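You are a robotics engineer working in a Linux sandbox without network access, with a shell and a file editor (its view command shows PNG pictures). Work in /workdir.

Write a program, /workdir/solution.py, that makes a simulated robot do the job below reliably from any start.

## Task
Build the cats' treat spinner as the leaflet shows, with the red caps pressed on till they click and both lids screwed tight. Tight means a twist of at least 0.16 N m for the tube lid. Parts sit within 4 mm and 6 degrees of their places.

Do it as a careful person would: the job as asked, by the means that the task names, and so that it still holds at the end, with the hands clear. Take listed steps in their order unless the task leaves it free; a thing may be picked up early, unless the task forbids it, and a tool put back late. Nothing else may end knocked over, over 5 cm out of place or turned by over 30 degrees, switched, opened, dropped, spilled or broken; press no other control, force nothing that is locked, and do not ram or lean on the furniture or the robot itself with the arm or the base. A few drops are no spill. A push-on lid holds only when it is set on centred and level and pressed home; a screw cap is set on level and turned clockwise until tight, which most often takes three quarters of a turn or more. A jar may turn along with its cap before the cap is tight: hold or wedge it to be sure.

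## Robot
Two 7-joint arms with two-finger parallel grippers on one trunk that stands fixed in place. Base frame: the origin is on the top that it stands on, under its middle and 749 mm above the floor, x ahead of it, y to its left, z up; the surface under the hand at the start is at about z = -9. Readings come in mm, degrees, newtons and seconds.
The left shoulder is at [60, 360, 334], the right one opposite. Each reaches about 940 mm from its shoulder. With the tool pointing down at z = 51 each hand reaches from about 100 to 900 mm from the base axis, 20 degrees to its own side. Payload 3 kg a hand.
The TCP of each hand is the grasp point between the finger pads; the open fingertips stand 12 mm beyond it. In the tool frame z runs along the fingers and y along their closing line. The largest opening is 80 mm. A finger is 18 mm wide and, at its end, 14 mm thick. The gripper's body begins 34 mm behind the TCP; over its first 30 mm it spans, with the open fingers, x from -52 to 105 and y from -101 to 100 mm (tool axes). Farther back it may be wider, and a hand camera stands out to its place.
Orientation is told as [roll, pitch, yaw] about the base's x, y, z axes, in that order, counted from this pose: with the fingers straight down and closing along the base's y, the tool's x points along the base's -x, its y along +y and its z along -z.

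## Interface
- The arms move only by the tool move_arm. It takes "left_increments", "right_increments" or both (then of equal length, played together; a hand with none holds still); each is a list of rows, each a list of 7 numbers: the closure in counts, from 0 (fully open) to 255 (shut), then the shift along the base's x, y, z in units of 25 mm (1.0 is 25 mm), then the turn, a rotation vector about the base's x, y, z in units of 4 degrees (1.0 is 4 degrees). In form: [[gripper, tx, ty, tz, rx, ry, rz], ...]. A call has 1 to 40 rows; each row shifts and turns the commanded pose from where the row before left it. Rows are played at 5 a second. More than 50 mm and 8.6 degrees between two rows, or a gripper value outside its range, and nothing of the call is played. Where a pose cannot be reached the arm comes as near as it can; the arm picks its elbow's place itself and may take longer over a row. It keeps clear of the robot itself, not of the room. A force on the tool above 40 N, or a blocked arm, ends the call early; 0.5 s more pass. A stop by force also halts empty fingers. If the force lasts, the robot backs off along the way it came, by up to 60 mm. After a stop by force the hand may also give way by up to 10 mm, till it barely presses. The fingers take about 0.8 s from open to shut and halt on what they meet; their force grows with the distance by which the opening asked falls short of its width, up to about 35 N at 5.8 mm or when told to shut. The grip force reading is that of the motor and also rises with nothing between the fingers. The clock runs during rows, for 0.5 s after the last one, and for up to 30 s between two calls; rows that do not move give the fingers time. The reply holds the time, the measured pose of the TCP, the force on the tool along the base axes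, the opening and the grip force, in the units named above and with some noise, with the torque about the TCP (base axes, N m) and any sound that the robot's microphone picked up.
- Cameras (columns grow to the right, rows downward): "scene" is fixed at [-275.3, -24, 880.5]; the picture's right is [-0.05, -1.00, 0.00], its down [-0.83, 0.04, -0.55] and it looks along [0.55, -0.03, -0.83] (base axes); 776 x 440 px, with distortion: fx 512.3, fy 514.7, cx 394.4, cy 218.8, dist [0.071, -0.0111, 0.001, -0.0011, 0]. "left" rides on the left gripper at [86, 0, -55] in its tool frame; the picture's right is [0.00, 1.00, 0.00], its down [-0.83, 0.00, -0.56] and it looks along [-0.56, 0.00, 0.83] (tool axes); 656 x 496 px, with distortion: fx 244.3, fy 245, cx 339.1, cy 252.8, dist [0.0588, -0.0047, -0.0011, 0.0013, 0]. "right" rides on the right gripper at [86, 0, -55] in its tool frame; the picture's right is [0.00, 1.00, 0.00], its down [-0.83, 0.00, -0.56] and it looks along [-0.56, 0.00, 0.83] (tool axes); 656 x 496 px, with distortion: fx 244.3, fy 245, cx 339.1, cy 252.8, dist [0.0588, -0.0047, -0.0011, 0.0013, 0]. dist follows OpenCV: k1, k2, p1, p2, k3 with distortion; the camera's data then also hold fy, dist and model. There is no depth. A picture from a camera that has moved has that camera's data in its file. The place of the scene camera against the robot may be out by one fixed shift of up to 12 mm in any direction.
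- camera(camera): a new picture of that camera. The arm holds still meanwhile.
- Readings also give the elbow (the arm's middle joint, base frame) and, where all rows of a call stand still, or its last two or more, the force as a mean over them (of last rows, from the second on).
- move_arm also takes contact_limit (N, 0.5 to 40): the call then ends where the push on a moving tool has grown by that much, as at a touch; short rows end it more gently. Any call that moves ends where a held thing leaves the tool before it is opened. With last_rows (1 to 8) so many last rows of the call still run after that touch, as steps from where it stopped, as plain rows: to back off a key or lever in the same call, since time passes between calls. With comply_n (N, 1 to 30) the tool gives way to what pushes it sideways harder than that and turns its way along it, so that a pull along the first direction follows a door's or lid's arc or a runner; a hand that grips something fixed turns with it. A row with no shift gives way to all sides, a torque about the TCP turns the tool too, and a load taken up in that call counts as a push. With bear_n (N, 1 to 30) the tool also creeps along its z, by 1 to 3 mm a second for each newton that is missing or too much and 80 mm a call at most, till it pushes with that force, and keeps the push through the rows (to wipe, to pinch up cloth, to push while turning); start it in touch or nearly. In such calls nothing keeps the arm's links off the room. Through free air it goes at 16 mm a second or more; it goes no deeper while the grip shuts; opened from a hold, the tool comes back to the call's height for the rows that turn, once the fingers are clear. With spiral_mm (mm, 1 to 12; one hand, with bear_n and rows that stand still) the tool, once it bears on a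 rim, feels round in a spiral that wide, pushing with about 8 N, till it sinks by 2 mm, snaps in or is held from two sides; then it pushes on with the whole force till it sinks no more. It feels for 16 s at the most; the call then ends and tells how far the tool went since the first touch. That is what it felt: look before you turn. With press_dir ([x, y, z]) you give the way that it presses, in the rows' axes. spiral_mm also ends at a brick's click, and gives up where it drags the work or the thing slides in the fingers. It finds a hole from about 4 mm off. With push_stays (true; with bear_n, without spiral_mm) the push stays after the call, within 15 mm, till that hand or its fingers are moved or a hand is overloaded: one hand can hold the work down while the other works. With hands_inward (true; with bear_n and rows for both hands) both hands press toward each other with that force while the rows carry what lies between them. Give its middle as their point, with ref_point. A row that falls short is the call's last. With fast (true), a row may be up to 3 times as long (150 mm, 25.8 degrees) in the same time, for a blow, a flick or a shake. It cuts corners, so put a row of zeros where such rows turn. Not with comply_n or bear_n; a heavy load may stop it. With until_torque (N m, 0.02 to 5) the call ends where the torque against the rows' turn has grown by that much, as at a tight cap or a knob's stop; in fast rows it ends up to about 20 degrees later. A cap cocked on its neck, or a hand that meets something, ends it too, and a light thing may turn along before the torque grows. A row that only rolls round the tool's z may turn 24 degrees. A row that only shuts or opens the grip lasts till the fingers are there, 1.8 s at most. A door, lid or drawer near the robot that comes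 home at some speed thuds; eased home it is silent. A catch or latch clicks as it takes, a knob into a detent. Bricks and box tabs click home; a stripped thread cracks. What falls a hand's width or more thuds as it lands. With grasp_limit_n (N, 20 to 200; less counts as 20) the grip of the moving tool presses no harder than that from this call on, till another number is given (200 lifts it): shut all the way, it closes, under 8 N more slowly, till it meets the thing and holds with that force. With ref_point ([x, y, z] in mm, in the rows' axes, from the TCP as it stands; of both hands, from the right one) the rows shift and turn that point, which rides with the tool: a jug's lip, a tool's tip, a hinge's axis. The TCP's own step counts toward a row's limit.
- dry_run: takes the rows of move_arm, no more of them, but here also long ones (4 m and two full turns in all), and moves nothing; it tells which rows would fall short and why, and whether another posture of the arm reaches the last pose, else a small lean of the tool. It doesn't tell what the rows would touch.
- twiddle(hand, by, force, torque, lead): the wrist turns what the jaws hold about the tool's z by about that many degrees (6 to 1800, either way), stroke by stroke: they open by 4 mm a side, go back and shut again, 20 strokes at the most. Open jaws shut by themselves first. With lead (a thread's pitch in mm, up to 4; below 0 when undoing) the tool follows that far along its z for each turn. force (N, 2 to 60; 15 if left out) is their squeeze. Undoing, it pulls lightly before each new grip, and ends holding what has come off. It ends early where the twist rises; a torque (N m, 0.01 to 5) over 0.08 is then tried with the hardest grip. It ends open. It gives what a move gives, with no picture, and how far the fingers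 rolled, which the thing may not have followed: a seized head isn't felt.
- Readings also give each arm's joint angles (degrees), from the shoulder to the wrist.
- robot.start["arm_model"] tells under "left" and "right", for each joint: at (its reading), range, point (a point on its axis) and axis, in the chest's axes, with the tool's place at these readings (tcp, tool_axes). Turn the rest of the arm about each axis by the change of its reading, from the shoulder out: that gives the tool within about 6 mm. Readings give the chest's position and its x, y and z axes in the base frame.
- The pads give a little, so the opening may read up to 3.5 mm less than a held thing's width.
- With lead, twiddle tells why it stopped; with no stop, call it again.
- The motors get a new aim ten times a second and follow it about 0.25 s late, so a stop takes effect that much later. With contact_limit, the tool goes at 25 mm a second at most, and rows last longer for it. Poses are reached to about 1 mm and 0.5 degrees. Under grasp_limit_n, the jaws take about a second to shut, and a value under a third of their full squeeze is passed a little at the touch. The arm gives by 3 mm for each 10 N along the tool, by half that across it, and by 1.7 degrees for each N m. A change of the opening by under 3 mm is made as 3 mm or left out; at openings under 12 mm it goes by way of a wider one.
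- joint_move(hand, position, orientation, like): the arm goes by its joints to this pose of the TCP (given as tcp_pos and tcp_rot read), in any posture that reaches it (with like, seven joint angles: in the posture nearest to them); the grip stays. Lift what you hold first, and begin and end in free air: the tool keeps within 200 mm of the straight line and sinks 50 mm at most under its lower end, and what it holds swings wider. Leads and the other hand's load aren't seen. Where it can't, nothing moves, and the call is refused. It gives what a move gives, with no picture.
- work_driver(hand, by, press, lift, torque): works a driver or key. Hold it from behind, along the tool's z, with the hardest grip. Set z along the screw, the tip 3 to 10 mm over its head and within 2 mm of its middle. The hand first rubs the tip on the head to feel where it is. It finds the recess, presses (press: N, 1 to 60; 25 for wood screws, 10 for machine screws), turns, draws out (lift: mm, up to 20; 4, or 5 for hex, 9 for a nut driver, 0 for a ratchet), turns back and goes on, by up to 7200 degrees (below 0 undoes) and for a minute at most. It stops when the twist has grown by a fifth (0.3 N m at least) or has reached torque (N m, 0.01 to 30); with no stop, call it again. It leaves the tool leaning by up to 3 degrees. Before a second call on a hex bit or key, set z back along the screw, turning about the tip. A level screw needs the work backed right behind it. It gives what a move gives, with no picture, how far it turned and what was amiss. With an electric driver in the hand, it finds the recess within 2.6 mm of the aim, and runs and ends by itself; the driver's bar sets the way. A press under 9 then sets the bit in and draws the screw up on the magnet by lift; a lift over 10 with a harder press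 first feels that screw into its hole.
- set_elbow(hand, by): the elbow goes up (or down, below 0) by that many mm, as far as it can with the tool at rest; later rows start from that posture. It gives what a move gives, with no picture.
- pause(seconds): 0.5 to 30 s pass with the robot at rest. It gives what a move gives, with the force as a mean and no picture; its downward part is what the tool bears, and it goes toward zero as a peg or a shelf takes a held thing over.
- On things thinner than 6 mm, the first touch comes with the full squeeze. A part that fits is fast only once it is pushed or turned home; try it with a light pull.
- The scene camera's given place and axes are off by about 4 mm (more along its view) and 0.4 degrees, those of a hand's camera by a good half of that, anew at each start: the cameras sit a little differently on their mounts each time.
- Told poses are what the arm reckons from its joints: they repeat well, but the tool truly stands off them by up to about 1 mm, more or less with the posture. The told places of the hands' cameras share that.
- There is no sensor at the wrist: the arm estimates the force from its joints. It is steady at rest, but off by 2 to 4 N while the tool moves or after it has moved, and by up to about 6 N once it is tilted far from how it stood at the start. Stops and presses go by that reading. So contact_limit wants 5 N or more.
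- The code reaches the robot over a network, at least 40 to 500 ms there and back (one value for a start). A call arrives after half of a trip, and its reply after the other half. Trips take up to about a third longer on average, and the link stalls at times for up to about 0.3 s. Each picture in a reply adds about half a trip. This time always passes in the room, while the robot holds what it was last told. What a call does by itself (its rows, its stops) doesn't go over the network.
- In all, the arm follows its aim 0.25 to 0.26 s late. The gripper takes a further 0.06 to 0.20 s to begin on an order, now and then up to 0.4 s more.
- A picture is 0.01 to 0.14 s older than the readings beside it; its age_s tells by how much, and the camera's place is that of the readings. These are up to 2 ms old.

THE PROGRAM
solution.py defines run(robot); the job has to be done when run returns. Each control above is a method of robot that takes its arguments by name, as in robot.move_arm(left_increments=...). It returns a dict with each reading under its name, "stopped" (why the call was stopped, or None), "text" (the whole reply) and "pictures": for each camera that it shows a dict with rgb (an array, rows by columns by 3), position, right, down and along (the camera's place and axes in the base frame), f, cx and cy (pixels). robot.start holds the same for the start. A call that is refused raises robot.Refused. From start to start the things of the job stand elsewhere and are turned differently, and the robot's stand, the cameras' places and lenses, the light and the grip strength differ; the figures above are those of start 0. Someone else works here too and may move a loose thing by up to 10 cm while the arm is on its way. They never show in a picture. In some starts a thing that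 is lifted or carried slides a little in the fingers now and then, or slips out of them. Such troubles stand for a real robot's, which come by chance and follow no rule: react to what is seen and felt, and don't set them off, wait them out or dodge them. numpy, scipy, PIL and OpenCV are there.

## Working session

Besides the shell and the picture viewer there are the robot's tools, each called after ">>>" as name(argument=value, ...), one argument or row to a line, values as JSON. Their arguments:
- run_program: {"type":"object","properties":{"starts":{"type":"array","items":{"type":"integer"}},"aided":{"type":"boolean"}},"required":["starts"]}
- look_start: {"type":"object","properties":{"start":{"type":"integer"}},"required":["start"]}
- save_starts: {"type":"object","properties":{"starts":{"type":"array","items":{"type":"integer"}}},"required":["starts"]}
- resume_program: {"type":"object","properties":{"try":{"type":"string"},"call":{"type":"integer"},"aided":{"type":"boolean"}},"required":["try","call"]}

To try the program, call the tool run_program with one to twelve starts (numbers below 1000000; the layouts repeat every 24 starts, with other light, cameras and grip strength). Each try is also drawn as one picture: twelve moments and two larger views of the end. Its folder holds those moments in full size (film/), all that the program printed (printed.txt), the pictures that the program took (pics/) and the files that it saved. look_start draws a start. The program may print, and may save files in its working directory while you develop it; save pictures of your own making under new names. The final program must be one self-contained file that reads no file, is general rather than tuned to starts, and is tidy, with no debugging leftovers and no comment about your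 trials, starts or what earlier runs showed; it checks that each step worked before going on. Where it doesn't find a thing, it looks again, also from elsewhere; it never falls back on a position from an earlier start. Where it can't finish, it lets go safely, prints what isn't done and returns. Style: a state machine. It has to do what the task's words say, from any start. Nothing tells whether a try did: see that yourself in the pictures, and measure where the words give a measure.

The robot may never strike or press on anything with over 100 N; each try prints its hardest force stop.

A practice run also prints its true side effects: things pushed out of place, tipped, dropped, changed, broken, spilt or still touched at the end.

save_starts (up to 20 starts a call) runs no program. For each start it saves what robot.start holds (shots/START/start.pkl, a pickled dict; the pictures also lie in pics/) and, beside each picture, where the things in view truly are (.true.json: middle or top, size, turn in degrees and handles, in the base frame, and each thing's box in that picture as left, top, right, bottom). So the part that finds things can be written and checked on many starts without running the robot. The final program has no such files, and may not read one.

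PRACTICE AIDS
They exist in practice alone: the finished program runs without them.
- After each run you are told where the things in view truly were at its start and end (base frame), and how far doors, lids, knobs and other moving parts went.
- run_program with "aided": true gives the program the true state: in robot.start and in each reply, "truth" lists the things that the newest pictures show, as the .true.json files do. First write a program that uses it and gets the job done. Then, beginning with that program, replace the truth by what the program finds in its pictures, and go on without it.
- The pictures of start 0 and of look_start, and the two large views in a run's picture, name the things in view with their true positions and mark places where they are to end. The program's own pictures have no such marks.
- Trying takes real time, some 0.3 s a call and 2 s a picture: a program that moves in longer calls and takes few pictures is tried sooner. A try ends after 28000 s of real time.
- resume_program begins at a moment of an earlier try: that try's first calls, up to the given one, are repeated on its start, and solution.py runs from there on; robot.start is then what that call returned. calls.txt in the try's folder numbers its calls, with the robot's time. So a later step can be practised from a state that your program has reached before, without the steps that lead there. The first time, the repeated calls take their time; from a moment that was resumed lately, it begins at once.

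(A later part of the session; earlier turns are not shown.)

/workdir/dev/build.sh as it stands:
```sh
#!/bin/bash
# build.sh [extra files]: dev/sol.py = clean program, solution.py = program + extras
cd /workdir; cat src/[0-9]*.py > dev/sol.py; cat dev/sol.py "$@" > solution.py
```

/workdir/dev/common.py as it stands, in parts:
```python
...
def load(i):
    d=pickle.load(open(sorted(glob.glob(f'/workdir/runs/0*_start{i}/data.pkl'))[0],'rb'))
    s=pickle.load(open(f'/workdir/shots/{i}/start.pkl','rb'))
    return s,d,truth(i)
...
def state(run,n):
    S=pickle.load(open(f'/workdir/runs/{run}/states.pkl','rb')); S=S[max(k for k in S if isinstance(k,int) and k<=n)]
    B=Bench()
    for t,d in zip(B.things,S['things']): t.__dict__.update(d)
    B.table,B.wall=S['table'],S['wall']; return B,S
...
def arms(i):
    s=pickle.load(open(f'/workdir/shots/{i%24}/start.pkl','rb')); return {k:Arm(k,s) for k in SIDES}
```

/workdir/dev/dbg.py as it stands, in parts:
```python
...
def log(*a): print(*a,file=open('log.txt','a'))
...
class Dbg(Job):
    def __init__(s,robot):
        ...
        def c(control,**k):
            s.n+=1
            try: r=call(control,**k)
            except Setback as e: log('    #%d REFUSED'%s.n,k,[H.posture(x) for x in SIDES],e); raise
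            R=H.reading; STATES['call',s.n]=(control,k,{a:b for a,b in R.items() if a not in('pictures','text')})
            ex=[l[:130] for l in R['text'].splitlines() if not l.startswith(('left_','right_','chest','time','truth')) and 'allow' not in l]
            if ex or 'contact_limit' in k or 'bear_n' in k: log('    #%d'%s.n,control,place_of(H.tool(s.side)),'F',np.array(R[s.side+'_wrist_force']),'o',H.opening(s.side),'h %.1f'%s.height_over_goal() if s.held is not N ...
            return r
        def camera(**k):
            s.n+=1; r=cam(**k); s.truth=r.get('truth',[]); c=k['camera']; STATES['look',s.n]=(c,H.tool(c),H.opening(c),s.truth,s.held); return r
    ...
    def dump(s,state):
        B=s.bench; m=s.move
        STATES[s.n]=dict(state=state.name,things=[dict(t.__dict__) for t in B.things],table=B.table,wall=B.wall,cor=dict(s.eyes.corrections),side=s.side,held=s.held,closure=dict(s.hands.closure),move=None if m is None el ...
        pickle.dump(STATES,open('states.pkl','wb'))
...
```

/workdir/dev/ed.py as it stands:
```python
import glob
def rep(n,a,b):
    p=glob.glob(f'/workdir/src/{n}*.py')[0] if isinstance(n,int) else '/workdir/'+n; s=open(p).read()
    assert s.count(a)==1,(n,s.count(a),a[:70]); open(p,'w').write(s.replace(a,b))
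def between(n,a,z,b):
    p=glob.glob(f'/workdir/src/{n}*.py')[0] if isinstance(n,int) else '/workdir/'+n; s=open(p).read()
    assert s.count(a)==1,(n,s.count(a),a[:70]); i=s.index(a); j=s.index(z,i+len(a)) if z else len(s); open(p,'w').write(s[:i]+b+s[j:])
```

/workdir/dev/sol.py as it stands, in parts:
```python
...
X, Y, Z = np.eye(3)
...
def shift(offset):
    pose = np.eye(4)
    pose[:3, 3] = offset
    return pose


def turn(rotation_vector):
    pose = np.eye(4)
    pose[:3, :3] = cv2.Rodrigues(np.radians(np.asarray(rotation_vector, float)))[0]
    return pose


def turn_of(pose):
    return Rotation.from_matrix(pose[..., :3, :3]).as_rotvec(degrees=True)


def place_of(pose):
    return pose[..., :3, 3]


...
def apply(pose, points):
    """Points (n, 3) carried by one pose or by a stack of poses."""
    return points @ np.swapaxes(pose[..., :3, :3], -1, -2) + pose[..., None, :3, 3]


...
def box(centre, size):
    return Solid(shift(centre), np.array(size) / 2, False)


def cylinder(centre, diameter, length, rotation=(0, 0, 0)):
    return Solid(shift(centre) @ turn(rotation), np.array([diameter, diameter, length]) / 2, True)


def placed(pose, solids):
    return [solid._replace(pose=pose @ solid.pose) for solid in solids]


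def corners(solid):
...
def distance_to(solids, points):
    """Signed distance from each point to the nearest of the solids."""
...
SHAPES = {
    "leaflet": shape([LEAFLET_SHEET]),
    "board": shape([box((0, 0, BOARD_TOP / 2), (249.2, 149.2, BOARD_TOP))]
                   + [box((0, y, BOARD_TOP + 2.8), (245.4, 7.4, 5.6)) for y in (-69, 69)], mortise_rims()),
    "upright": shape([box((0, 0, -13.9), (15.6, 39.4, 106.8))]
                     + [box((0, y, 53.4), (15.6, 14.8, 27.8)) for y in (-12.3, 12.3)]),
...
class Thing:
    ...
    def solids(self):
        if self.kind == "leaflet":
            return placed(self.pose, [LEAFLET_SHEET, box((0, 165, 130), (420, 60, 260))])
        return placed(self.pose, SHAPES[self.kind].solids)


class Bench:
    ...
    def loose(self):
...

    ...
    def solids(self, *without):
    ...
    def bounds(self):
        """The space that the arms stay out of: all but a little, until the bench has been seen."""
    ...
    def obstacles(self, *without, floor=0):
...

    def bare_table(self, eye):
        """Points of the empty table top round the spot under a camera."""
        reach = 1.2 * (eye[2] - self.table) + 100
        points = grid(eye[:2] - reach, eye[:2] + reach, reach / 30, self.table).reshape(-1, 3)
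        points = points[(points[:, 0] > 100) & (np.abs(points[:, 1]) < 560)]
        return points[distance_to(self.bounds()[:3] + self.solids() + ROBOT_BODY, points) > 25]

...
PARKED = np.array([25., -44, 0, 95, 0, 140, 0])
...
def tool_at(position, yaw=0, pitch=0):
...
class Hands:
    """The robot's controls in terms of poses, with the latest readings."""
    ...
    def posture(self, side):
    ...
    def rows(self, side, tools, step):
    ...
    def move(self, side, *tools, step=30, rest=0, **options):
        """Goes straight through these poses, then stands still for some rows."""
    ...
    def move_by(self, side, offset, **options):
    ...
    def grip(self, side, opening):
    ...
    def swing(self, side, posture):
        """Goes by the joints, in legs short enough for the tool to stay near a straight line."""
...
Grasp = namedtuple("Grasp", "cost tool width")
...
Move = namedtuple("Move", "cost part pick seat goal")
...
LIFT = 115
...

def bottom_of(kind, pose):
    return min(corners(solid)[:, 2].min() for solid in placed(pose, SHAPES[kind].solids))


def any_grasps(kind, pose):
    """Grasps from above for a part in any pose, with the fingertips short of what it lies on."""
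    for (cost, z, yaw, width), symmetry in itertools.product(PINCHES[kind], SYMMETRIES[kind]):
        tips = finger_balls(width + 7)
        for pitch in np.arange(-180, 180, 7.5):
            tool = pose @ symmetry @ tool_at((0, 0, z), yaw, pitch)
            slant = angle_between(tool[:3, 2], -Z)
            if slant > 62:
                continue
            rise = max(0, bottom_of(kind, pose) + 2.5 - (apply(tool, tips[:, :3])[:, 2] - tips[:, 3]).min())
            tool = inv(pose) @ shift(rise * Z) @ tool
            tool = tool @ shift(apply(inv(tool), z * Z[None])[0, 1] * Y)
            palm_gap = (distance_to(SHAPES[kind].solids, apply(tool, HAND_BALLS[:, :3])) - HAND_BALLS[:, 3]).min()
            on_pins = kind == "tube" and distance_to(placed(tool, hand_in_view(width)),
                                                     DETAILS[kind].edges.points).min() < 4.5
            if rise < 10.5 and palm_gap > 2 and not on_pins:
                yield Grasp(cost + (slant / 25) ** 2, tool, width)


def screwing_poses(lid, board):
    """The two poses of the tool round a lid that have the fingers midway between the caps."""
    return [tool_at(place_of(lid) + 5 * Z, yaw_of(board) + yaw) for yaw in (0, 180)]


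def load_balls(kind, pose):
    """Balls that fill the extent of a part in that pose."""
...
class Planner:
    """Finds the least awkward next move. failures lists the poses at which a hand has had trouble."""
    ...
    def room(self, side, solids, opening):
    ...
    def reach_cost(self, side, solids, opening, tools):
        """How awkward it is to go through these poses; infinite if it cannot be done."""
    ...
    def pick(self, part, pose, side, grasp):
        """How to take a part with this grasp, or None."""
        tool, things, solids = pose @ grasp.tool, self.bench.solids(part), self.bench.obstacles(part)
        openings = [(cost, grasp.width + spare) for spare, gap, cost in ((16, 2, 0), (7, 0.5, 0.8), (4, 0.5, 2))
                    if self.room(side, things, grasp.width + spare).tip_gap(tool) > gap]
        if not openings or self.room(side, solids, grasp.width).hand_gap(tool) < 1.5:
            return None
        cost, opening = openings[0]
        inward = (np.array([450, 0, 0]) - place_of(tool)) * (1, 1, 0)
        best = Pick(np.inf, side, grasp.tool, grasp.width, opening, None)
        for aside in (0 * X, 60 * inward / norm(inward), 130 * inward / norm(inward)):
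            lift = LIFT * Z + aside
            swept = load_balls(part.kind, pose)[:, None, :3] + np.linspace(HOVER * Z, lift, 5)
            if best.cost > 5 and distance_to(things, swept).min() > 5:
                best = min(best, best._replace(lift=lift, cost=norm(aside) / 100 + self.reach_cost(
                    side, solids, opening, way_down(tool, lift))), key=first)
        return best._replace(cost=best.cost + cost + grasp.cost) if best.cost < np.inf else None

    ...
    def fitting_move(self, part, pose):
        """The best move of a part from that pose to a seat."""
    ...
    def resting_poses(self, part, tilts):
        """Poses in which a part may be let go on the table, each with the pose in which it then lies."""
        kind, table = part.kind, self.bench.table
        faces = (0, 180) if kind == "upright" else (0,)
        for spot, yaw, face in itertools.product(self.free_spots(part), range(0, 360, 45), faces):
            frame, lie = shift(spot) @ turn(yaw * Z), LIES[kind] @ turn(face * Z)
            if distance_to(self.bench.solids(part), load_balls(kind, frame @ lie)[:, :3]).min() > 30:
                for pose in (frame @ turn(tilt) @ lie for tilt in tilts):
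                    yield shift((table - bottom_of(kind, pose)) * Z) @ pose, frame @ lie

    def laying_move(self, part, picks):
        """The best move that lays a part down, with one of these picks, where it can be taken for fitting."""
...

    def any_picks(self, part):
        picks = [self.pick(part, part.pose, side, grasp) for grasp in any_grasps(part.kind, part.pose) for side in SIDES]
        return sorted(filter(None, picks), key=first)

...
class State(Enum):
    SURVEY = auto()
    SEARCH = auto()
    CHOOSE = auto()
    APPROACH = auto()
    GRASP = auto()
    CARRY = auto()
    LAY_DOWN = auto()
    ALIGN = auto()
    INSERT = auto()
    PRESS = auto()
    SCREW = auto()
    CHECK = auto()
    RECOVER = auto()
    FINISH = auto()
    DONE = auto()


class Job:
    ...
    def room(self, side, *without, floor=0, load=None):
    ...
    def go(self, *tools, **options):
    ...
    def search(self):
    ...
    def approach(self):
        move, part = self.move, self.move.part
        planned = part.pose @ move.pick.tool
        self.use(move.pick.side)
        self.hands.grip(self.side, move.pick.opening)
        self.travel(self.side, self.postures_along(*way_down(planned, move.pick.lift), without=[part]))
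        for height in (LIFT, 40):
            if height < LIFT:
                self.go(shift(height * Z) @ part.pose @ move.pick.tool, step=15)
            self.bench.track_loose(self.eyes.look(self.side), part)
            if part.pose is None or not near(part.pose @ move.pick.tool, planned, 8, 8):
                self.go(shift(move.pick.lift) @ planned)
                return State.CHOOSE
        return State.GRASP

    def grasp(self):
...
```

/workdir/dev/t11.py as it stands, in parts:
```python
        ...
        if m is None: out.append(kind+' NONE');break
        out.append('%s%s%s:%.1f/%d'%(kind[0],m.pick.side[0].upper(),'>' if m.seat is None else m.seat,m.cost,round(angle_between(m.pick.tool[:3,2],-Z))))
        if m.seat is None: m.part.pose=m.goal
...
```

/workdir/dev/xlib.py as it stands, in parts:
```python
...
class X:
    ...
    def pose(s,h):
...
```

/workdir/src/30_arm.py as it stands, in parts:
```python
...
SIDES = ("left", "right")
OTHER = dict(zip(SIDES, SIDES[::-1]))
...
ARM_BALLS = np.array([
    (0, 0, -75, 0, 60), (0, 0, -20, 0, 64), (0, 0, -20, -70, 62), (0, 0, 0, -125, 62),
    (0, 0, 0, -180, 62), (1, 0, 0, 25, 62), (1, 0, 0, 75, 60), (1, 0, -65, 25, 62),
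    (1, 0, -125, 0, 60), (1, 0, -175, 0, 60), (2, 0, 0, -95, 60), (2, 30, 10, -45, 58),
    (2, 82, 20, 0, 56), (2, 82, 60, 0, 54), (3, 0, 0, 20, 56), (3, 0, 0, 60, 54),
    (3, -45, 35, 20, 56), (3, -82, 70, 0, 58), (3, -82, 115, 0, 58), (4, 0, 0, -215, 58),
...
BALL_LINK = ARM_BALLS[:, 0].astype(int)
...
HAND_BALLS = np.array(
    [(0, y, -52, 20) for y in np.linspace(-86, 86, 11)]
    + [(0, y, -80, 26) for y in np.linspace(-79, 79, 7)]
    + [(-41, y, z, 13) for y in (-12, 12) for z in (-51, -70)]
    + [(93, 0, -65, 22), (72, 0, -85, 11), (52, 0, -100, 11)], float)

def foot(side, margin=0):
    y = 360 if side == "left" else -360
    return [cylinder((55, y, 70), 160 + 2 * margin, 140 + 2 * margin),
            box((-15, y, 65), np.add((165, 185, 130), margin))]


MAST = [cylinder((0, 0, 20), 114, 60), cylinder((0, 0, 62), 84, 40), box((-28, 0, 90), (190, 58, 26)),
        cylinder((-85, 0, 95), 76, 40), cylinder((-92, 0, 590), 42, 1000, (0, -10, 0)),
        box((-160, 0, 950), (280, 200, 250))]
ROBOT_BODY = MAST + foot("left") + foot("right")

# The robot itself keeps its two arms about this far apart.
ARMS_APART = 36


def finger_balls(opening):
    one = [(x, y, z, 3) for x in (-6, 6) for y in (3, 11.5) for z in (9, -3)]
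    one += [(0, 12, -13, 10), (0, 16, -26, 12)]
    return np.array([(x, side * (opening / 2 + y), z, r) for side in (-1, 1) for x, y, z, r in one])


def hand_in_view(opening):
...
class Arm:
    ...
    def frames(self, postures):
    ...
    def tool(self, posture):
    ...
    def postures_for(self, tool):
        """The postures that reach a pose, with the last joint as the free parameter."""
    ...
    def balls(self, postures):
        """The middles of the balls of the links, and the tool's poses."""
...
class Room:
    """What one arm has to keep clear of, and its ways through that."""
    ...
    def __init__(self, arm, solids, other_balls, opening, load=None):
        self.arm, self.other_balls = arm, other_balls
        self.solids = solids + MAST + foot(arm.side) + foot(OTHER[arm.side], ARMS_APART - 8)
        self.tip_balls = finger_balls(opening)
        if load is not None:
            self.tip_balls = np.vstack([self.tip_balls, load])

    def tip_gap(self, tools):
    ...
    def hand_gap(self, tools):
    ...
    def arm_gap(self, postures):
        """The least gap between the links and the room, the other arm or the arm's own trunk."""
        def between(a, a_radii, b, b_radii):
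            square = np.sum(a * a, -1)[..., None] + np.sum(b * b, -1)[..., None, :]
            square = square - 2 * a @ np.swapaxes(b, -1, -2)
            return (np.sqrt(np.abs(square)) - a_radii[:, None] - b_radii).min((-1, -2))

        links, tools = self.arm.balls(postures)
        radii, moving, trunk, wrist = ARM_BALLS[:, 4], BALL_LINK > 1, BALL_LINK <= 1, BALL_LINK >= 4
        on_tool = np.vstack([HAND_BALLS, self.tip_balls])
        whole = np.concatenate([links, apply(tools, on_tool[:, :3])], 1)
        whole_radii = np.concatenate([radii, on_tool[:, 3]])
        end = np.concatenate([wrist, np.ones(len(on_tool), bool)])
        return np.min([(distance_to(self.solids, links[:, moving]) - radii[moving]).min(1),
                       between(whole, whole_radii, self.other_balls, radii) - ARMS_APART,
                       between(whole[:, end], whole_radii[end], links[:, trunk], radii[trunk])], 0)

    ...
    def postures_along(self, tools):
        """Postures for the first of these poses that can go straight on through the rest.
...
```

```bash
cd /workdir/dev && python - <<'EOF'
from ed import *
rep('dev/dbg.py',"log('    #%d REFUSED'%s.n,k,[H.posture(x) for x in SIDES],e); raise","log('    #%d REFUSED'%s.n,k.get('hand'),*[np.rint(v).astype(int) for v in(k.get('position',0),k.get('like',0),H.posture(s.side))],str(e)[23:70]); raise")
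EOF
grep -E "#(83|84|120|123|124) REF" ../runs/022_start9/log.txt | sed -E 's/\.[0-9]*//g; s/.*like//' | cut -c1-150; ./C 022_start9 81 82 85 88 89; python - <<'EOF'
from common import *
np.set_printoptions(precision=0)
B,S=state('022_start9',80); A=arms(9); P=Planner(B,A); p=[p for p in B.loose() if p.kind=='upright'][0]
for pk in P.any_picks(p): print(round(pk.cost,1),pk.side,place_of(p.pose@pk.tool),(p.pose@pk.tool)[:3,2]*100,pk.lift)
n=0
for g in any_grasps('upright',p.pose):
    T=p.pose@g.tool
    r=[(round(P.room(s,B.obstacles(p),56).arm_gap(A[s].postures_for(T)).max()) if len(A[s].postures_for(T)) else None) for s in SIDES]
    if any(x is not None and x>0 for x in r) and P.room('left',B.obstacles(p),56).hand_gap(T)>0: print(place_of(T),T[:3,2]*100,T[:3,0]*100,[round(P.room(s,B.obstacles(p),56).hand_gap(T)) for s in SIDES],[round(P.room(s,B.obstacles(p),47).tip_gap(T)) for s in SIDES],r)
EOF
```

```text
': [-96, 79, 76, 165, -53, 74, 86]} [array([-44,  65,  84, 157,  -4,  39, -31]), array([ 24, -44 ,   0,  95,   0, 140 ,  -0])] joint_move was refused:
': [-95, 72, 78, 166, -48, 68, 82]} [array([-44,  65,  84, 157,  -4,  39, -31]), array([ 24, -44 ,   0,  95,   0, 140 ,  -0])] joint_move was refused:
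': [-97, 81, 76, 166, -54, 75, 88]} [array([-29,  54,  82, 143, -18,  92,  27]), array([ 24, -44 ,   0,  95 ,   0 , 139,  -0])] joint_move was refused
': [-94, 67, 79, 168, -45, 65, 80]} [array([-56 ,  56,  92 , 159, -31,  76,  52]), array([ 24, -43,   0,  95 ,   0 , 140 ,  -0])] joint_move was refus
': [-100, 95, 73, 165, -62, 87, 94]} [array([-56 ,  56,  92 , 159, -31,  76,  52]), array([ 24, -43,   0,  95 ,   0 , 140 ,  -0])] joint_move was refu
81 move_arm left [0 0 0 0 0 0] -> [174.9, -140.2, 207.1] [-15.5, 49.4, 79.8, 136.4, 11.8, 37.0, -104.1] 55.6 {}
82 joint_move left [150.4  -8.8 203.9] [-44.6  65.1  84.5 157.5  -4.2  39.8 -31.3] -> [150.2, -9.1, 203.6] [-44.5, 65.2, 84.4, 157.6, -4.4, 39.6, -31.2] 55.6 {}
85 joint_move left [229.9 216.8 120.1] [-94.   64.6  80.5 167.5 -42.7  63.5  77.7] -> [229.8, 217.4, 120.0] [-93.7, 62.1, 81.3, 167.8, -40.4, 61.9, 76.1] 55.6 {}
88 move_arm left [-45.4  39.  -74.9  -0.1  -0.2  -0.1] -> [193.0, 248.6, 59.6] [-91.7, -10.8, 113.7, 170.8, 54.0, 55.9, -2.6] 55.6 {'left hand out of reach, approached as far as the arm can': "row 6 (row 6: the arm would meet the robot's body; short by 5.0 mm and 0.0 degrees)"}
89 move_arm left [0 0 0 0 0 0] -> [193.0, 248.5, 59.7] [-91.4, -10.3, 113.3, 171.0, 54.0, 55.3, -2.8] 61.6 {}
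8.8 left [181. 255.   6.] [-62. -35. -71.] [ 44. -41. 115.]
[181. 255.   6.] [-33. -19. -92.] [-80. -45.  38.] [3, -25] [2, 2] [45, 9]
[181. 255.   6.] [-44. -25. -87.] [-75. -43.  50.] [8, -20] [2, 2] [54, 18]
[181. 255.   6.] [-53. -30. -79.] [-69. -39.  61.] [12, -16] [2, 2] [63, 27]
[181. 255.   6.] [-62. -35. -71.] [-62. -35.  71.] [10, -12] [2, 2] [59, 36]
[181. 255.   6.] [-69. -39. -61.] [-53. -30.  79.] [1, -8] [2, 2] [43, 42]
[181. 255.   6.] [-44. -25. -87.] [ 75.  43. -50.] [3, -20] [2, 2] [37, 9]
[181. 255.   6.] [-33. -19. -92.] [ 80.  45. -38.] [3, -25] [2, 2] [25, -3]
```

```bash
cd /workdir/dev && cat > x4.py <<'EOF'

def run(robot):
    import pickle,re
    np.set_printoptions(precision=0,suppress=True,linewidth=190)
    H=Hands(robot); rng=np.random.default_rng(1); out=[]
    for s in SIDES: H.move_by(s,(-60,0,130))
    F=np.array([60,360,0.])
    def row(a,b): return [0,*((place_of(b)-place_of(a))/25).tolist(),*(turn_of(b@inv(a))/4).tolist()]
    for s in SIDES:
        H.swing(OTHER[s],PARKED); arm=H.arms[s]
        R=Room(arm,[],H.arms[OTHER[s]].balls(PARKED)[0][0],80)
        H.swing(s,R.postures_along([tool_at((350,60,260),0)])[0][0]); H.grip(s,56)
        n=0
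        while n<150:
            b=rng.uniform(-110,0); z=rng.choice([10,10,50,120]); yaw=rng.uniform(-120,120); pitch=rng.choice([0,0,20,45,-20])
            u=turn(b*Z)[:3,0]; A=tool_at(F+u*300+z*Z,yaw,pitch); B=tool_at(F+u*100+z*Z,yaw,pitch)
            if R.hand_gap(A)<30 or not len(R.postures_along([A])[0]): continue
            n+=1; rows=[row(H.tool(s),shift(100*Z)@A),row(shift(100*Z)@A,A),row(A,B)]
            for r in rows: r[0]=H.closure[s]
            r=robot.dry_run(**{s+'_increments':rows}); r.pop('pictures',0); r.pop('truth',0); out.append((s,A,B,r))
            if n<3 and s=='left': print(r)
    pickle.dump(out,open('dr.pkl','wb'))
EOF
./build.sh dev/x4.py
```

```text
(no output)
```

>>> run_program(
  starts=[9],
  aided=true,
)

```text
start 9: the program ran to its end; ended at 78 s after 308 calls; force stops 0; side effects: none; picture: runs/023_start9/film.png
truly, at the start (base frame, mm): spinner board middle [169.0, -149.0, 7.0], turned -155.0 degrees; slotted upright middle [141.0, 231.0, -1.0], turned 30.0 degrees; slotted upright middle [353.0, 219.0, -1.0], turned 10.0 degrees; slotted upright middle [351.0, 78.0, -1.0], turned 31.0 degrees; treat tube middle [425.0, -275.0, 38.0], turned -161.0 degrees; treat tube middle [429.0, -467.0, 38.0], turned 70.0 degrees; end cap middle [266.0, 364.0, -1.0], turned 56.0 degrees; end cap middle [452.0, 7.0, -1.0], turned 9.0 degrees; end cap middle [433.0, -68.0, -1.0], turned 128.0 degrees; tube lid middle [405.0, -177.0, -1.0], turned -122.0 degrees; tube lid middle [293.0, -347.0, -1.0], turned 104.0 degrees; leaflet middle [687.0, -305.0, 123.0], turned -79.0 degrees
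truly, at the end (base frame, mm): spinner board middle [169.0, -149.0, 7.0], turned -155.0 degrees; slotted upright middle [141.0, 231.0, -1.0], turned 30.0 degrees; slotted upright middle [353.0, 219.0, -1.0], turned 10.0 degrees; slotted upright middle [351.0, 78.0, -1.0], turned 31.0 degrees; treat tube middle [425.0, -275.0, 38.0], turned -161.0 degrees; treat tube middle [429.0, -467.0, 38.0], turned 70.0 degrees; end cap middle [266.0, 364.0, -1.0], turned 56.0 degrees; end cap middle [452.0, 7.0, -1.0], turned 9.0 degrees; end cap middle [433.0, -68.0, -1.0], turned 128.0 degrees; tube lid middle [405.0, -177.0, -1.0], turned -122.0 degrees; tube lid middle [293.0, -347.0, -1.0], turned 104.0 degrees
{'stopped': None, 'text': 'left hand would fall short: row 2, 3 (row 2: joint 2, 4 at its end (1 is at the shoulder); short by 101.0 mm and 0.0 degrees; no clear posture reaches the last pose from here)', 'left hand would fall short': 'row 2, 3 (row 2: joint 2, 4 at its end (1 is at the shoulder); short by 101.0 mm and 0.0 degrees; no clear posture reaches the last pose from here)'}
{'stopped': None, 'text': 'left hand would fall short: row 3 (row 3: joint 4, 6 at its end (1 is at the shoulder); short by 114.0 mm and 0.0 degrees; no clear posture reaches the last pose from here)', 'left hand would fall short': 'row 3 (row 3: joint 4, 6 at its end (1 is at the shoulder); short by 114.0 mm and 0.0 degrees; no clear posture reaches the last pose from here)'}
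```

```bash
cd /workdir/dev && python - <<'EOF'
from common import *
import re,collections
np.set_printoptions(precision=0)
O=pickle.load(open('/workdir/runs/023_start9/dr.pkl','rb'))
print(collections.Counter((s,re.sub(r'joint [\d, ]+','joint ',re.sub(r'\(1 is.*|; short.*','',r['text']))[-60:]) for s,A,B,r in O))
D=[]
for s,A,B,r in O:
    m=re.search(r'\(row 3: (.*?); short by ([\d.]+) mm and ([\d.]+)',r['text'])
    if m and 'joint' not in m[1]:
        T=shift((place_of(A)-place_of(B))/200*float(m[2]))@B; D.append((s,T,m[1]))
bl=np.vstack([HAND_BALLS,finger_balls(56)])
for side in SIDES:
  L=[]
  for s,T,m in D:
    if s!=side: continue
    P=apply(T,bl[:,:3]); d=distance_to(foot('left'),P)-bl[:,3]; k=d.argmin(); p=P[k]-[60,360,0]
    L.append((int(k),int(p[2]),int(np.degrees(np.arctan2(p[1],p[0]))),int(d[k])))
  print(side,len(L)); print(' '.join('%d/z%d/b%d:%d'%l for l in sorted(L)))
pickle.dump(D,open('foot.pkl','wb'))
EOF
```

```text
Counter({('right', "all short: row 3 (row 3: the arm would meet the robot's body"): 110, ('left', "all short: row 3 (row 3: the arm would meet the robot's body"): 73, ('left', 'left hand would fall short: row 3 (row 3: joint at its end '): 67, ('right', 'd fall short: row 3 (row 3: the arm would meet the other arm'): 20, ('right', "ort: row 1, 2, 3 (row 1: the arm would meet the robot's body"): 18, ('left', 'hand would fall short: row 1, 2, 3 (row 1: joint at its end '): 4, ('left', 'ft hand would fall short: row 2, 3 (row 2: joint at its end '): 2, ('left', 'ft hand would fall short: row 1, 3 (row 1: joint at its end '): 2, ('left', "ort: row 1, 2, 3 (row 1: the arm would meet the robot's body"): 2, ('right', " short: row 2, 3 (row 2: the arm would meet the robot's body"): 2})
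left 73
0/z46/b-83:19 0/z46/b-66:27 0/z46/b-29:28 0/z58/b-57:29 0/z58/b-24:25 0/z58/b-3:25 0/z62/b-4:26 0/z86/b-70:23 0/z168/b-24:92 0/z172/b-11:105 10/z46/b-28:29 10/z46/b3:25 10/z58/b-60:28 10/z58/b-42:30 10/z58/b-35:29 10/z58/b-35:30 10/z58/b-28:24 10/z58/b-26:31 10/z58/b8:24 10/z62/b-69:21 10/z62/b-48:24 10/z86/b-51:25 10/z86/b22:24 10/z156/b-52:27 10/z156/b27:24 11/z85/b-49:29 11/z85/b-25:27 11/z85/b-22:26 11/z90/b-48:27 11/z90/b-19:28 11/z125/b-17:28 17/z66/b-93:90 17/z66/b-23:29 17/z85/b-76:29 17/z85/b-76:33 17/z85/b-75:44 17/z85/b-45:25 17/z85/b-13:30 17/z85/b-10:32 17/z90/b-41:30 17/z90/b-35:30 17/z90/b-33:31 17/z106/b-16:23 17/z125/b-37:34 17/z130/b-4:29 21/z61/b-68:42 22/z39/b-60:22 22/z39/b-46:25 22/z39/b-11:26 22/z74/b-57:22 22/z74/b-57:25 22/z74/b-43:24 22/z74/b-21:24 22/z74/b18:18 22/z102/b-89:6 22/z102/b-42:24 22/z102/b-38:24 22/z102/b-34:25 22/z102/b-3:24 22/z102/b9:26 22/z121/b-62:22 22/z121/b-55:20 22/z121/b-21:25 22/z121/b-9:24 22/z121/b-6:21 22/z161/b-59:23 22/z161/b-32:24 22/z212/b-25:83 31/z47/b-47:31 31/z117/b-18:30 41/z7/b-55:28 41/z7/b6:22 41/z117/b-27:30
right 130
0/z58/b-36:30 0/z86/b-40:31 0/z156/b-46:27 0/z172/b-20:69 10/z58/b-62:29 10/z58/b-53:29 10/z58/b-47:30 10/z58/b-37:28 10/z58/b-29:31 10/z58/b-11:28 10/z61/b-23:26 10/z62/b-78:15 10/z62/b-67:25 10/z62/b-46:29 10/z62/b-43:26 10/z62/b-42:27 10/z62/b-26:27 10/z62/b-21:26 10/z62/b-10:25 10/z86/b-66:24 10/z86/b-41:26 10/z86/b-19:30 10/z98/b-85:12 10/z102/b-3:27 10/z156/b-57:26 10/z156/b-46:25 10/z168/b-81:24 10/z168/b-59:28 10/z168/b-56:25 10/z168/b-47:46 10/z168/b-34:23 10/z168/b-33:25 10/z168/b-33:25 10/z168/b-7:24 10/z172/b-65:14 10/z172/b-46:13 10/z172/b-45:13 10/z172/b-41:14 11/z90/b-45:62 11/z90/b-31:69 17/z66/b-71:26 17/z66/b-62:84 17/z66/b-57:34 17/z66/b-38:34 17/z85/b-95:8 17/z85/b-48:26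 17/z85/b-41:26 17/z85/b-26:29 17/z85/b-5:29 17/z90/b-61:19 17/z90/b-51:28 17/z90/b-51:28 17/z90/b-49:25 17/z90/b-44:28 17/z90/b-43:28 17/z90/b-36:27 17/z90/b-22:29 17/z90/b-15:28 17/z90/b-7:27 17/z90/b-6:23 17/z106/b-68:28 17/z106/b-43:33 17/z125/b-87:8 17/z125/b-37:30 17/z130/b-62:27 17/z130/b-61:26 17/z130/b-56:25 17/z176/b-91:33 17/z176/b-73:46 17/z176/b-52:32 20/z61/b-52:26 20/z153/b-50:46 21/z61/b-55:47 22/z39/b-98:22 22/z39/b-62:22 22/z39/b-52:26 22/z39/b-41:26 22/z39/b-12:114 22/z39/b-6:71 22/z39/b-2:25 22/z74/b-80:9 22/z74/b-75:14 22/z74/b-47:26 22/z74/b-46:25 22/z74/b-45:26 22/z74/b-19:26 22/z74/b-18:105 22/z74/b-16:27 22/z74/b-9:26 22/z74/b6:24 22/z74/b14:22 22/z74/b21:33 22/z79/b-15:58 22/z79/b0:24 22/z102/b-85:6 22/z102/b-82:7 22/z102/b-68:21 22/z102/b-52:21 22/z102/b-48:22 22/z102/b-44:24 22/z114/b-65:21 22/z114/b-18:25 22/z121/b-81:6 22/z121/b-61:22 22/z121/b-50:23 22/z121/b-46:20 22/z121/b-27:24 22/z121/b-22:23 22/z121/b1:22 22/z121/b3:21 22/z142/b-91:8 22/z142/b-71:19 22/z149/b-32:25 22/z184/b0:70 22/z185/b-62:25 22/z185/b-52:23 22/z185/b0:74 22/z185/b7:25 22/z185/b18:30 22/z212/b-7:51 29/z117/b-64:28 29/z117/b-34:32 31/z7/b-34:21 31/z47/b-73:24 31/z47/b-61:29 31/z113/b-68:60 31/z117/b-78:19 37/z113/b-61:28 39/z117/b-32:31 41/z113/b-29:33
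```

```bash
cd /workdir/dev && python - <<'EOF'
from common import *
np.set_printoptions(precision=0)
A=arms(9)
def gaps(s,q):
    arm=A[s]; links,tools=arm.balls(np.array(q,float)); links=links[0]; r=ARM_BALLS[:,4]
    H=apply(tools[0],HAND_BALLS[:,:3]); W=np.vstack([links,H]); R=np.r_[r,HAND_BALLS[:,3]]; L=np.r_[BALL_LINK,[7]*len(H)]
    d=norm(W[:,None]-W,axis=2)-R[:,None]-R
    f=distance_to(foot(s),W)-R
    return [int(f[L==k].min()) for k in range(2,8)]+[int(d[L==a][:,L<=1].min()) for a in (4,5,6,7)]+[int(d[L==7][:,(L>1)&(L<5)].min())]
print('foot 2..7 | trunk 4..7 | hand-forearm')
for q in ([-96,79,76,165,-53,74,86],[-95,72,78,166,-48,68,82],[-94,67,79,168,-45,65,80],[-100,95,73,165,-62,87,94]): print('NO',gaps('left',q))
for q in ([-93.7,62.1,81.3,167.8,-40.4,61.9,76.1],[-91.7,-10.8,113.7,170.8,54,55.9,-2.6]): print('ok',gaps('left',q))
print('dev',gaps('left',[70,-5,-6,102,50,6,34]))
a=np.array([-44.5,65.2,84.4,157.6,-4.4,39.6,-31.2])
for q in ([-96,79,76,165,-53,74,86],[-93.7,62.1,81.3,167.8,-40.4,61.9,76.1]): print(np.min([gaps('left',p) for p in np.linspace(a,q,20)],0), place_of(A['left'].frames(np.array(q,float))[0,3]))
G=[];E=[]
for r in glob.glob('/workdir/runs/01[2-8]_start*/states.pkl'):
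    S=pickle.load(open(r,'rb'))
    for k,v in S.items():
        if isinstance(k,tuple) and k[0]=='call':
            for s in SIDES: G.append(gaps(s,v[2][s+'_joint angles']))
            if v[0]=='joint_move': E.append(v[2][v[1]['hand']+'_elbow'])
print(np.min(G,0),np.min(E,0))
O=pickle.load(open('/workdir/runs/021_start9/jm.pkl','rb'))
el=lambda q:place_of(A['left'].frames(q)[0,3])
print('dev',[(int(el(a)[2]),int(el(q)[2]),int(el(r)[2]) if r is not None else None) for a,q,r,m,t in O if q[1]<-50 and (r is None or np.abs(q-r).max()>7)])
print('ok',[(int(el(a)[2]),int(el(q)[2])) for a,q,r,m,t in O if q[1]<-50 and not(r is None or np.abs(q-r).max()>7)])
EOF
```

```text
foot 2..7 | trunk 4..7 | hand-forearm
NO [212, 233, 171, 166, 162, 75, 87, 76, 136, 87, 52]
NO [232, 253, 170, 167, 164, 76, 85, 70, 135, 88, 51]
NO [246, 264, 161, 160, 155, 66, 80, 59, 128, 78, 51]
NO [162, 182, 159, 162, 157, 68, 87, 77, 132, 80, 55]
ok [258, 280, 166, 167, 161, 73, 80, 60, 130, 85, 50]
ok [351, 353, 107, 144, 103, 28, -16, 59, 116, 54, 54]
dev [354, 460, 527, 614, 691, 683, 206, 385, 466, 520, 57]
[212 233 171 166 162  75  87  76 136  87  49] [107. 681. 375.]
[252 280 166 167 161  73  80  60 130  85  50] [123. 650. 471.]
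[223 290 170 199 171  85  71  42 101  19  49] [-210. -423.  438.]
dev [(508, 560, 581), (619, 525, 594), (620, 466, 613), (613, 461, 581), (643, 451, 564), (618, 524, None), (641, 484, 537), (655, 575, 619), (619, 461, 541), (601, 456, 565), (619, 510, 561), (646, 492, None), (646, 496, None), (657, 511, 612), (640, 458, 594), (646, 547, None), (646, 579, None), (654, 593, 606), (632, 566, 590), (613, 515, 573), (643, 560, 594), (594, 523, 539), (655, 517, 595), (626, 548, 583), (652, 439, None), (654, 534, None), (658, 468, 504), (627, 485, 519), (602, 459, None), (656, 578, 599), (641, 475, None), (575, 496, None), (575, 517, 600), (640, 596, 585), (658, 466, None), (564, 450, 518), (655, 547, None), (655, 559, 617), (612, 502, 533), (533, 458, None), (576, 489, 543), (657, 559, 629)]
ok [(653, 508), (655, 538), (626, 596), (624, 574), (575, 573), (571, 562), (563, 459), (459, 474), (595, 512), (527, 555), (658, 462), (653, 579), (579, 462), (465, 550), (638, 508), (561, 583), (657, 537), (648, 585), (585, 556), (594, 559), (646, 583), (539, 522), (645, 579), (622, 458), (634, 580), (581, 591), (659, 552), (553, 515), (639, 575), (627, 563), (518, 594), (642, 552), (576, 526), (636, 564), (621, 594), (594, 533), (534, 461), (600, 555), (657, 561)]
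```

```bash
cd /workdir/dev && python - <<'EOF'
from common import *
A=arms(9)
O=pickle.load(open('/workdir/runs/021_start9/jm.pkl','rb'))
P=[(r[1],r[2],'o') for a,q,r,m,t in O if r is not None]+[(q[1],q[2],'X') for a,q,r,m,t in O if r is None or np.abs(q-r).max()>7]
def plot(P,x0,x1,dx,y0,y1,dy):
    G={}
    for x,y,c in P: k=(int((x-x0)//dx),int((y-y0)//dy)); G[k]=c if G.get(k,c)==c else '#'
    for j in range(int((y1-y0)/dy)): print('%5d'%(y0+j*dy),''.join(G.get((i,j),' ') for i in range(int((x1-x0)/dx))).rstrip())
plot(P,-86,-46,1,-20,90,7)
for k,lo,hi in ((3,50,175),(0,-40,120)):
  print(k); plot([(r[1],r[k],'o') for a,q,r,m,t in O if r is not None]+[(q[1],q[k],'X') for a,q,r,m,t in O if r is None or np.abs(q-r).max()>7],-86,-46,1,lo,hi,12)
EOF
```

```text
  -20                          o
  -13    Xo      X                        o
   -6   XXX              X  o o     o      o
    1           X  o  XX    X   o   #  oo#
    8    X X #      X  X  o    Xo  o  o oo
   15   X  oo   X X o X  oo oXoo Xo X  o#o o o
   22       X        XXo  ooo  oXo o    o o
   29        X   X  X    o   o X o     o    oo
   36    X                        X          o
   43                      Xoo          Xo
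   50                #      o              o
   57                   o                   o
   64 
   71 
   78 
3
   50    X            X        o   o    o
   62        X           o  o   o       X    o
   74                          Xo            o
   86        X       X      o   X#  X o o o
   98     oo        X X      X X# o o   ooo
  110   XXX Xo         o ooXoo  o  oX ooo# ooo
  122    X   X  X X   XX    # o o   o  o o  o
  134      X     X   o Xo oo   o  X    oX  o
  146    X  o   X   #X    o o o  o  o       o
  158       X      o     Xo  o
0
  -40   X                  X   X
  -28   X X                 o  o X  o      o
  -16    Xo XX   XX X   o    X  o      oo   o
   -4    X           # o  o #o  o   X   o   oo
    8      X X     oo    oo   o  o o     o
   20      o o      X XX       X#   #   X   o
   32    X  oX  XX o XXX Xo    o# X o oo o   o
   44           X        oo o oo   o   oo oo
   56       X              o     oo    oXX
   68                       o              o
   80                        o
   92                           o        o
  104                                     o
```

```bash
cd /workdir/dev && cat > x4.py <<'EOF'

def run(robot):
    np.set_printoptions(precision=0,suppress=True,linewidth=190)
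    H=Hands(robot); s='left'; H.move_by(s,(-100,0,130)); home=H.posture(s)
    for a in (50,55,60,70,80):
        q=np.array([45,-a,0,100,0,135,0],float)
        try: H.swing(s,q); print(a,'ok',H.posture(s))
        except Setback as e:
            T=H.arms[s].tool(q); print(a,'no',robot.dry_run(left_increments=H.rows(s,[T],30))['text'][:200])
    H.swing(s,home)
    for a in (50,60,70,80,90):
        q=np.array([-45,a,85,140,-4,60,-31],float)
        try: H.swing(s,q); print(a,'ok',H.posture(s))
        except Setback as e: print(a,'no')
    H.swing(s,home); H.move_by('right',(0,0,130)); H.swing('right',PARKED)
    def tr(n,p): 
        T=robot.camera(camera='left')['truth']; t=min([t for t in T if n in t['name']],key=lambda t:norm(np.subtract(t['centre'][:2],p))); return t['centre'],t['yaw'],t['tilt']
    for n,p,yaw,pitch,op,d in (('upright',(351+39,78+23),30,0,0,(0,-60)),('upright',(353+40,219+7),-80,0,20,(0,-60)),('cap',(433,-68),0,0,0,(80,0)),('lid',(405,-177),0,25,0,(80,0))):
        H.grip(s,op); H.move(s,tool_at((*p,130),yaw,pitch)); print(n,tr(n,p)); H.move(s,tool_at((*p,30),yaw,pitch))
        H.move_by(s,-15*Z,step=1.5,contact_limit=6); print(place_of(H.tool(s)),H.reading['left_wrist_force'],H.reading['stopped'])
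        H.move_by(s,(*d,0),step=5,bear_n=6,press_dir=[0,0,-1]); print(place_of(H.tool(s)),H.reading['left_wrist_force'],H.reading['stopped'])
        H.move_by(s,110*Z); print(tr(n,np.add(p,d)))
EOF
./build.sh dev/x4.py
```

```text
(no output)
```

>>> run_program(
  starts=[9],
  aided=true,
)

```text
start 9: the program ran to its end; ended at 86 s after 54 calls; force stops 1, the hardest at 40 N; side effects: none; picture: runs/024_start9/film.png
truly, at the start (base frame, mm): spinner board middle [169.0, -149.0, 7.0], turned -155.0 degrees; slotted upright middle [141.0, 231.0, -1.0], turned 30.0 degrees; slotted upright middle [353.0, 219.0, -1.0], turned 10.0 degrees; slotted upright middle [351.0, 78.0, -1.0], turned 31.0 degrees; treat tube middle [425.0, -275.0, 38.0], turned -161.0 degrees; treat tube middle [429.0, -467.0, 38.0], turned 70.0 degrees; end cap middle [266.0, 364.0, -1.0], turned 56.0 degrees; end cap middle [452.0, 7.0, -1.0], turned 9.0 degrees; end cap middle [433.0, -68.0, -1.0], turned 128.0 degrees; tube lid middle [405.0, -177.0, -1.0], turned -122.0 degrees; tube lid middle [293.0, -347.0, -1.0], turned 104.0 degrees; leaflet middle [687.0, -305.0, 123.0], turned -79.0 degrees
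truly, at the end (base frame, mm): spinner board middle [169.0, -149.0, 7.0], turned -155.0 degrees; slotted upright middle [141.0, 231.0, -1.0], turned 30.0 degrees; slotted upright middle [353.0, 162.0, -1.0], turned 10.0 degrees; slotted upright middle [351.0, 20.0, -1.0], turned 31.0 degrees; treat tube middle [461.0, -301.0, 13.0], turned -96.0 degrees; treat tube middle [429.0, -467.0, 38.0], turned 70.0 degrees; end cap middle [266.0, 364.0, -1.0], turned 56.0 degrees; end cap middle [452.0, 7.0, -1.0], turned 9.0 degrees; end cap middle [503.0, -69.0, -1.0], turned 128.0 degrees; tube lid middle [405.0, -177.0, -1.0], turned -122.0 degrees; tube lid middle [293.0, -347.0, -1.0], turned 104.0 degrees; leaflet middle [687.0, -305.0, 123.0], turned -79.0 degrees
50 no every row is in reach
55 no every row is in reach
60 no every row is in reach
70 no every row is in reach
80 ok [-39. -62. -20.  97.  13. 145. -83.]
50 ok [-45.  49.  85. 140.  -4.  60. -31.]
60 ok [-45.  60.  85. 140.  -4.  60. -31.]
70 ok [-45.  69.  85. 140.  -3.  60. -32.]
80 ok [-45.  79.  85. 140.  -3.  60. -32.]
90 ok [-45.  85.  85. 140.   1.  60. -35.]
upright ([351.0, 78.0, -1.0], 31.0, 90)
[391. 102.  19.] [-1.2, -0.9, 0.2] stopped in row 11 (left hand): the force on the tool changed by as much as was asked; the commanded pose now lies on the row's line, as far along as the tool got
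[390.  41.  19.] [0.5, 1.8, 6.2] None
([351.0, 20.0, -1.0], 31.0, 90)
upright ([353.0, 219.0, -1.0], 10.0, 90)
[394. 226.  19.] [0.1, -1.4, 1.9] stopped in row 10 (left hand): the force on the tool changed by as much as was asked; the commanded pose now lies on the row's line, as far along as the tool got
[394. 167.  19.] [0.3, 1.2, 6.2] None
([353.0, 162.0, -1.0], 10.0, 90)
cap ([433.0, -68.0, -1.0], 128.0, 0)
[433. -68.  20.] [-0.1, -1.5, 1.8] stopped in row 11 (left hand): the force on the tool changed by as much as was asked; the commanded pose now lies on the row's line, as far along as the tool got
[512. -68.  20.] [-2.7, -3.2, 6.8] None
([503.0, -69.0, -1.0], 128.0, 0)
lid ([405.0, -177.0, -1.0], -122.0, 0)
[ 406. -178.   60.] [-0.1, -1.9, 0.2] stopped in row 5 (left hand): the force on the tool changed by as much as was asked; the commanded pose now lies on the row's line, as far along as the tool got
[ 485. -178.   48.] [-0.8, -2.1, -0.7] None
([405.0, -177.0, -1.0], -122.0, 0)
```

```bash
cd /workdir/dev && cat > e.py <<'EOF'
from ed import *
between(30,"def foot(side","def finger_balls",'''MAST = [cylinder((0, 0, 20), 114, 60), cylinder((0, 0, 62), 84, 40), box((-28, 0, 90), (190, 58, 26)),
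        cylinder((-85, 0, 95), 76, 40), cylinder((-92, 0, 590), 42, 1000, (0, -10, 0)),
        box((-160, 0, 950), (280, 200, 250))]
FEET = [solid for y in (-360, 360) for solid in (
    cylinder((55, y, 70), 160, 140), box((-45, y, 50), (105, 185, 100)), box((28, y, -20), (255, 190, 40)))]
ROBOT_BODY = MAST + FEET

# The robot itself keeps its arms out of this space round their feet, and about this far apart.
ROUND_FEET = [solid for y in (-360, 360) for solid in (
    cylinder((55, y, 70), 220, 200), box((-60, y, 40), (130, 238, 170)), box((28, y, -20), (255, 190, 40)))]
ARMS_APART = 36
TRUNK_APART = 15


''')
rep(30,"solids + MAST + foot(arm.side) + foot(OTHER[arm.side], ARMS_APART - 8)","solids + MAST + ROUND_FEET")
rep(30,"links[:, trunk], radii[trunk])], 0)","links[:, trunk], radii[trunk]) - TRUNK_APART], 0)")
rep(70,"""def bottom_of(kind, pose):
    return min(corners(solid)[:, 2].min() for solid in placed(pose, SHAPES[kind].solids))
""","""def heights_of(kind, pose):
    return np.concatenate([corners(solid)[:, 2] for solid in placed(pose, SHAPES[kind].solids)])
""")
rep(70,"bottom_of(kind, pose) + 2.5","heights_of(kind, pose).min() + 2.5")
rep(70,"(table - bottom_of(kind, pose))","(table - heights_of(kind, pose).min())")
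rep(70,"def screwing_poses(",'''def touches(kind, pose):
    """Poses of the shut hand with its fingertips on top of a part, as grasps without width."""
    for along, yaw, pitch in itertools.product((-40, 0, 28) if kind == "upright" else (0,),
                                               range(0, 360, 30), (0, 25, -25, 48)):
        spot = (*apply(pose, along * Z[None])[0, :2], heights_of(kind, pose).max())
        tool = tool_at(spot, yaw, pitch) @ shift((9 * np.sign(pitch), 0, -12))
        yield Grasp(abs(pitch) / 40 + abs(along) / 60, inv(pose) @ tool, 0)


def screwing_poses(''')
rep(70,"""        openings = [(cost, grasp.width + spare) for spare, gap, cost in ((16, 2, 0), (7, 0.5, 0.8), (4, 0.5, 2))
""","""        spares = ((16, 2, 0), (7, 0.5, 0.8), (4, 0.5, 2)) if grasp.width else ((0, 2, 0),)
        openings = [(cost, grasp.width + spare) for spare, gap, cost in spares
""")
between(70,"    def any_picks(",None,'''    def picks(self, part, grasps):
        picks = [self.pick(part, part.pose, side, grasp) for grasp in grasps for side in SIDES]
        return sorted(filter(None, picks), key=first)

    def drawing_move(self, part):
        """The best move that draws a part along the table, out of a spot where it is hard to grasp."""
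        bench, best = self.bench, Move(np.inf, part, None, None, None)
        if abs(heights_of(part.kind, part.pose).max() - bench.table - 16) > 3:
            return best
        points = load_balls(part.kind, part.pose)[:, :3]
        near_by = bench.solids(part) + bench.bounds() + MAST
        slides = [reach * turn(bearing * Z)[:3, 0] for reach in (40, 80, 130) for bearing in range(0, 360, 15)]
        slides = [slide for slide in slides if bench.on_table(place_of(part.pose) + slide) and distance_to(
            near_by + FEET, points[:, None] + np.linspace(0.2 * slide, slide, 9)).min() > 10]

        def room_after(slide):
            return (min(distance_to(near_by + ROUND_FEET, points + slide).min(), 50)
                    + min(distance_to(MAST + ROUND_FEET, points + slide).max(), 160))

        slides = sorted((slide for slide in slides if room_after(slide) > room_after(0) + 15), key=room_after)
        for pick in self.picks(part, touches(part.kind, part.pose))[:5] if slides else ():
            for slide in slides[-8:]:
                goal = shift(slide) @ part.pose
                tools = [part.pose @ pick.tool, goal @ pick.tool, shift(LIFT * Z) @ goal @ pick.tool]
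                cost = pick.cost + self.reach_cost(pick.side, bench.obstacles(part), 0, tools)
                best = min(best, Move(8 + 0.4 * cost - room_after(slide) / 80, part, pick, None, goal), key=first)
        return best

    def best_move(self, kind):
        parts = [part for part in self.bench.loose() if part.kind == kind]
        best = min((self.fitting_move(part, part.pose) for part in parts), key=first)
        for part in parts:
            if best.cost > self.EASY:
                picks = self.picks(part, any_grasps(kind, part.pose))
                best = min(best, self.laying_move(part, picks[:6]), key=first)
                if best.cost > self.EASY and not any(pick.cost < 6 for pick in picks):
                    best = min(best, self.drawing_move(part), key=first)
        return best if best.cost < np.inf else None


''')
rep(55,"    def bare_table(",'''    def on_table(self, spot):
        """Whether a spot is sure to be on the table top."""
        return spot[0] > 60 and -420 < spot[1] < 330

    def bare_table(''')
rep(80,"        return State.GRASP\n","""        return State.GRASP if move.pick.width else State.DRAW

    def draw(self):
        move, part = self.move, self.move.part
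        tool = part.pose @ move.pick.tool
        self.go(shift(8 * Z) @ tool, step=5, contact_limit=10)
        self.hands.move(self.side, shift(-4 * Z) @ tool, step=1.5, contact_limit=6)
        self.go(shift((place_of(move.goal) - place_of(part.pose)) * (1, 1, 0)) @ self.tool(),
                step=5, bear_n=6, press_dir=[0, 0, -1])
        part.pose = move.goal
        self.go(shift(LIFT * Z) @ self.tool())
        return State.CHOOSE
""")
rep(80,"    GRASP = auto()\n","    DRAW = auto()\n    GRASP = auto()\n")
rep('dev/t11.py',"'>' if m.seat is None else m.seat","('>' if m.pick.width else '~') if m.seat is None else m.seat")
rep('dev/t11.py',"out.append('%s%s%s:%.1f/%d'","out.append('%s%s%s:%.1f%.0s'")
EOF
python e.py && ./build.sh dev/dbg.py; python - <<'EOF'
from common import *
for p in (25,-25): T=tool_at((0,0,0),0,p)@shift((9*np.sign(p),0,-12)); b=finger_balls(0); print((apply(T,b[:,:3])[:,2]-b[:,3]).min())
EOF
export OMP_NUM_THREADS=1; (python t11.py $(seq 0 11) > o1.txt 2>&1 & python t11.py $(seq 12 23) > o2.txt 2>&1; wait); cat o1.txt o2.txt | sed -E 's/ [utcl][LR][012]:[0-3]\.[0-9]//g'
```

```text
0.986778146332048
0.986778146332048
0 uR~:7.4 tR>:4.1 cR~:9.8 cL0:5.6 t46
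1 uR0:5.7 t6
2 t10
3 uR1:4.0 uL>:4.5 t13
4 uR>:7.1 cL2:4.6 cL0:7.4 t22
5 tR0:4.4 t9
6 uR>:6.6 cap NONE t14
7 uR>:4.6 tR>:4.4 lR>:3.7 t62
8 uR>:5.5 t16
9 uR~:7.1 tR>:4.9 cR>:6.4 t47
10 upright NONE t3
11 uL1:5.9 uR>:6.1 t12
12 lR0:4.2 t12
13 lR0:4.1 t11
14 uR>:5.4 cR>:5.1 lR0:4.4 t25
15 tR>:6.6 cL~:7.5 lR>:3.8 t36
16 uR>:4.0 t21
17 t8
18 tR>:4.2 cR>:5.0 lR>:4.2 t63
19 t9
20 uR>:4.0 tR1:6.3 lL1:5.6 t21
21 tR0:5.5 lR>:3.6 t18
22 uR>:4.6 uR~:8.0 tR>:4.3 cR>:5.9 cR>:5.8 t69
23 t10
```

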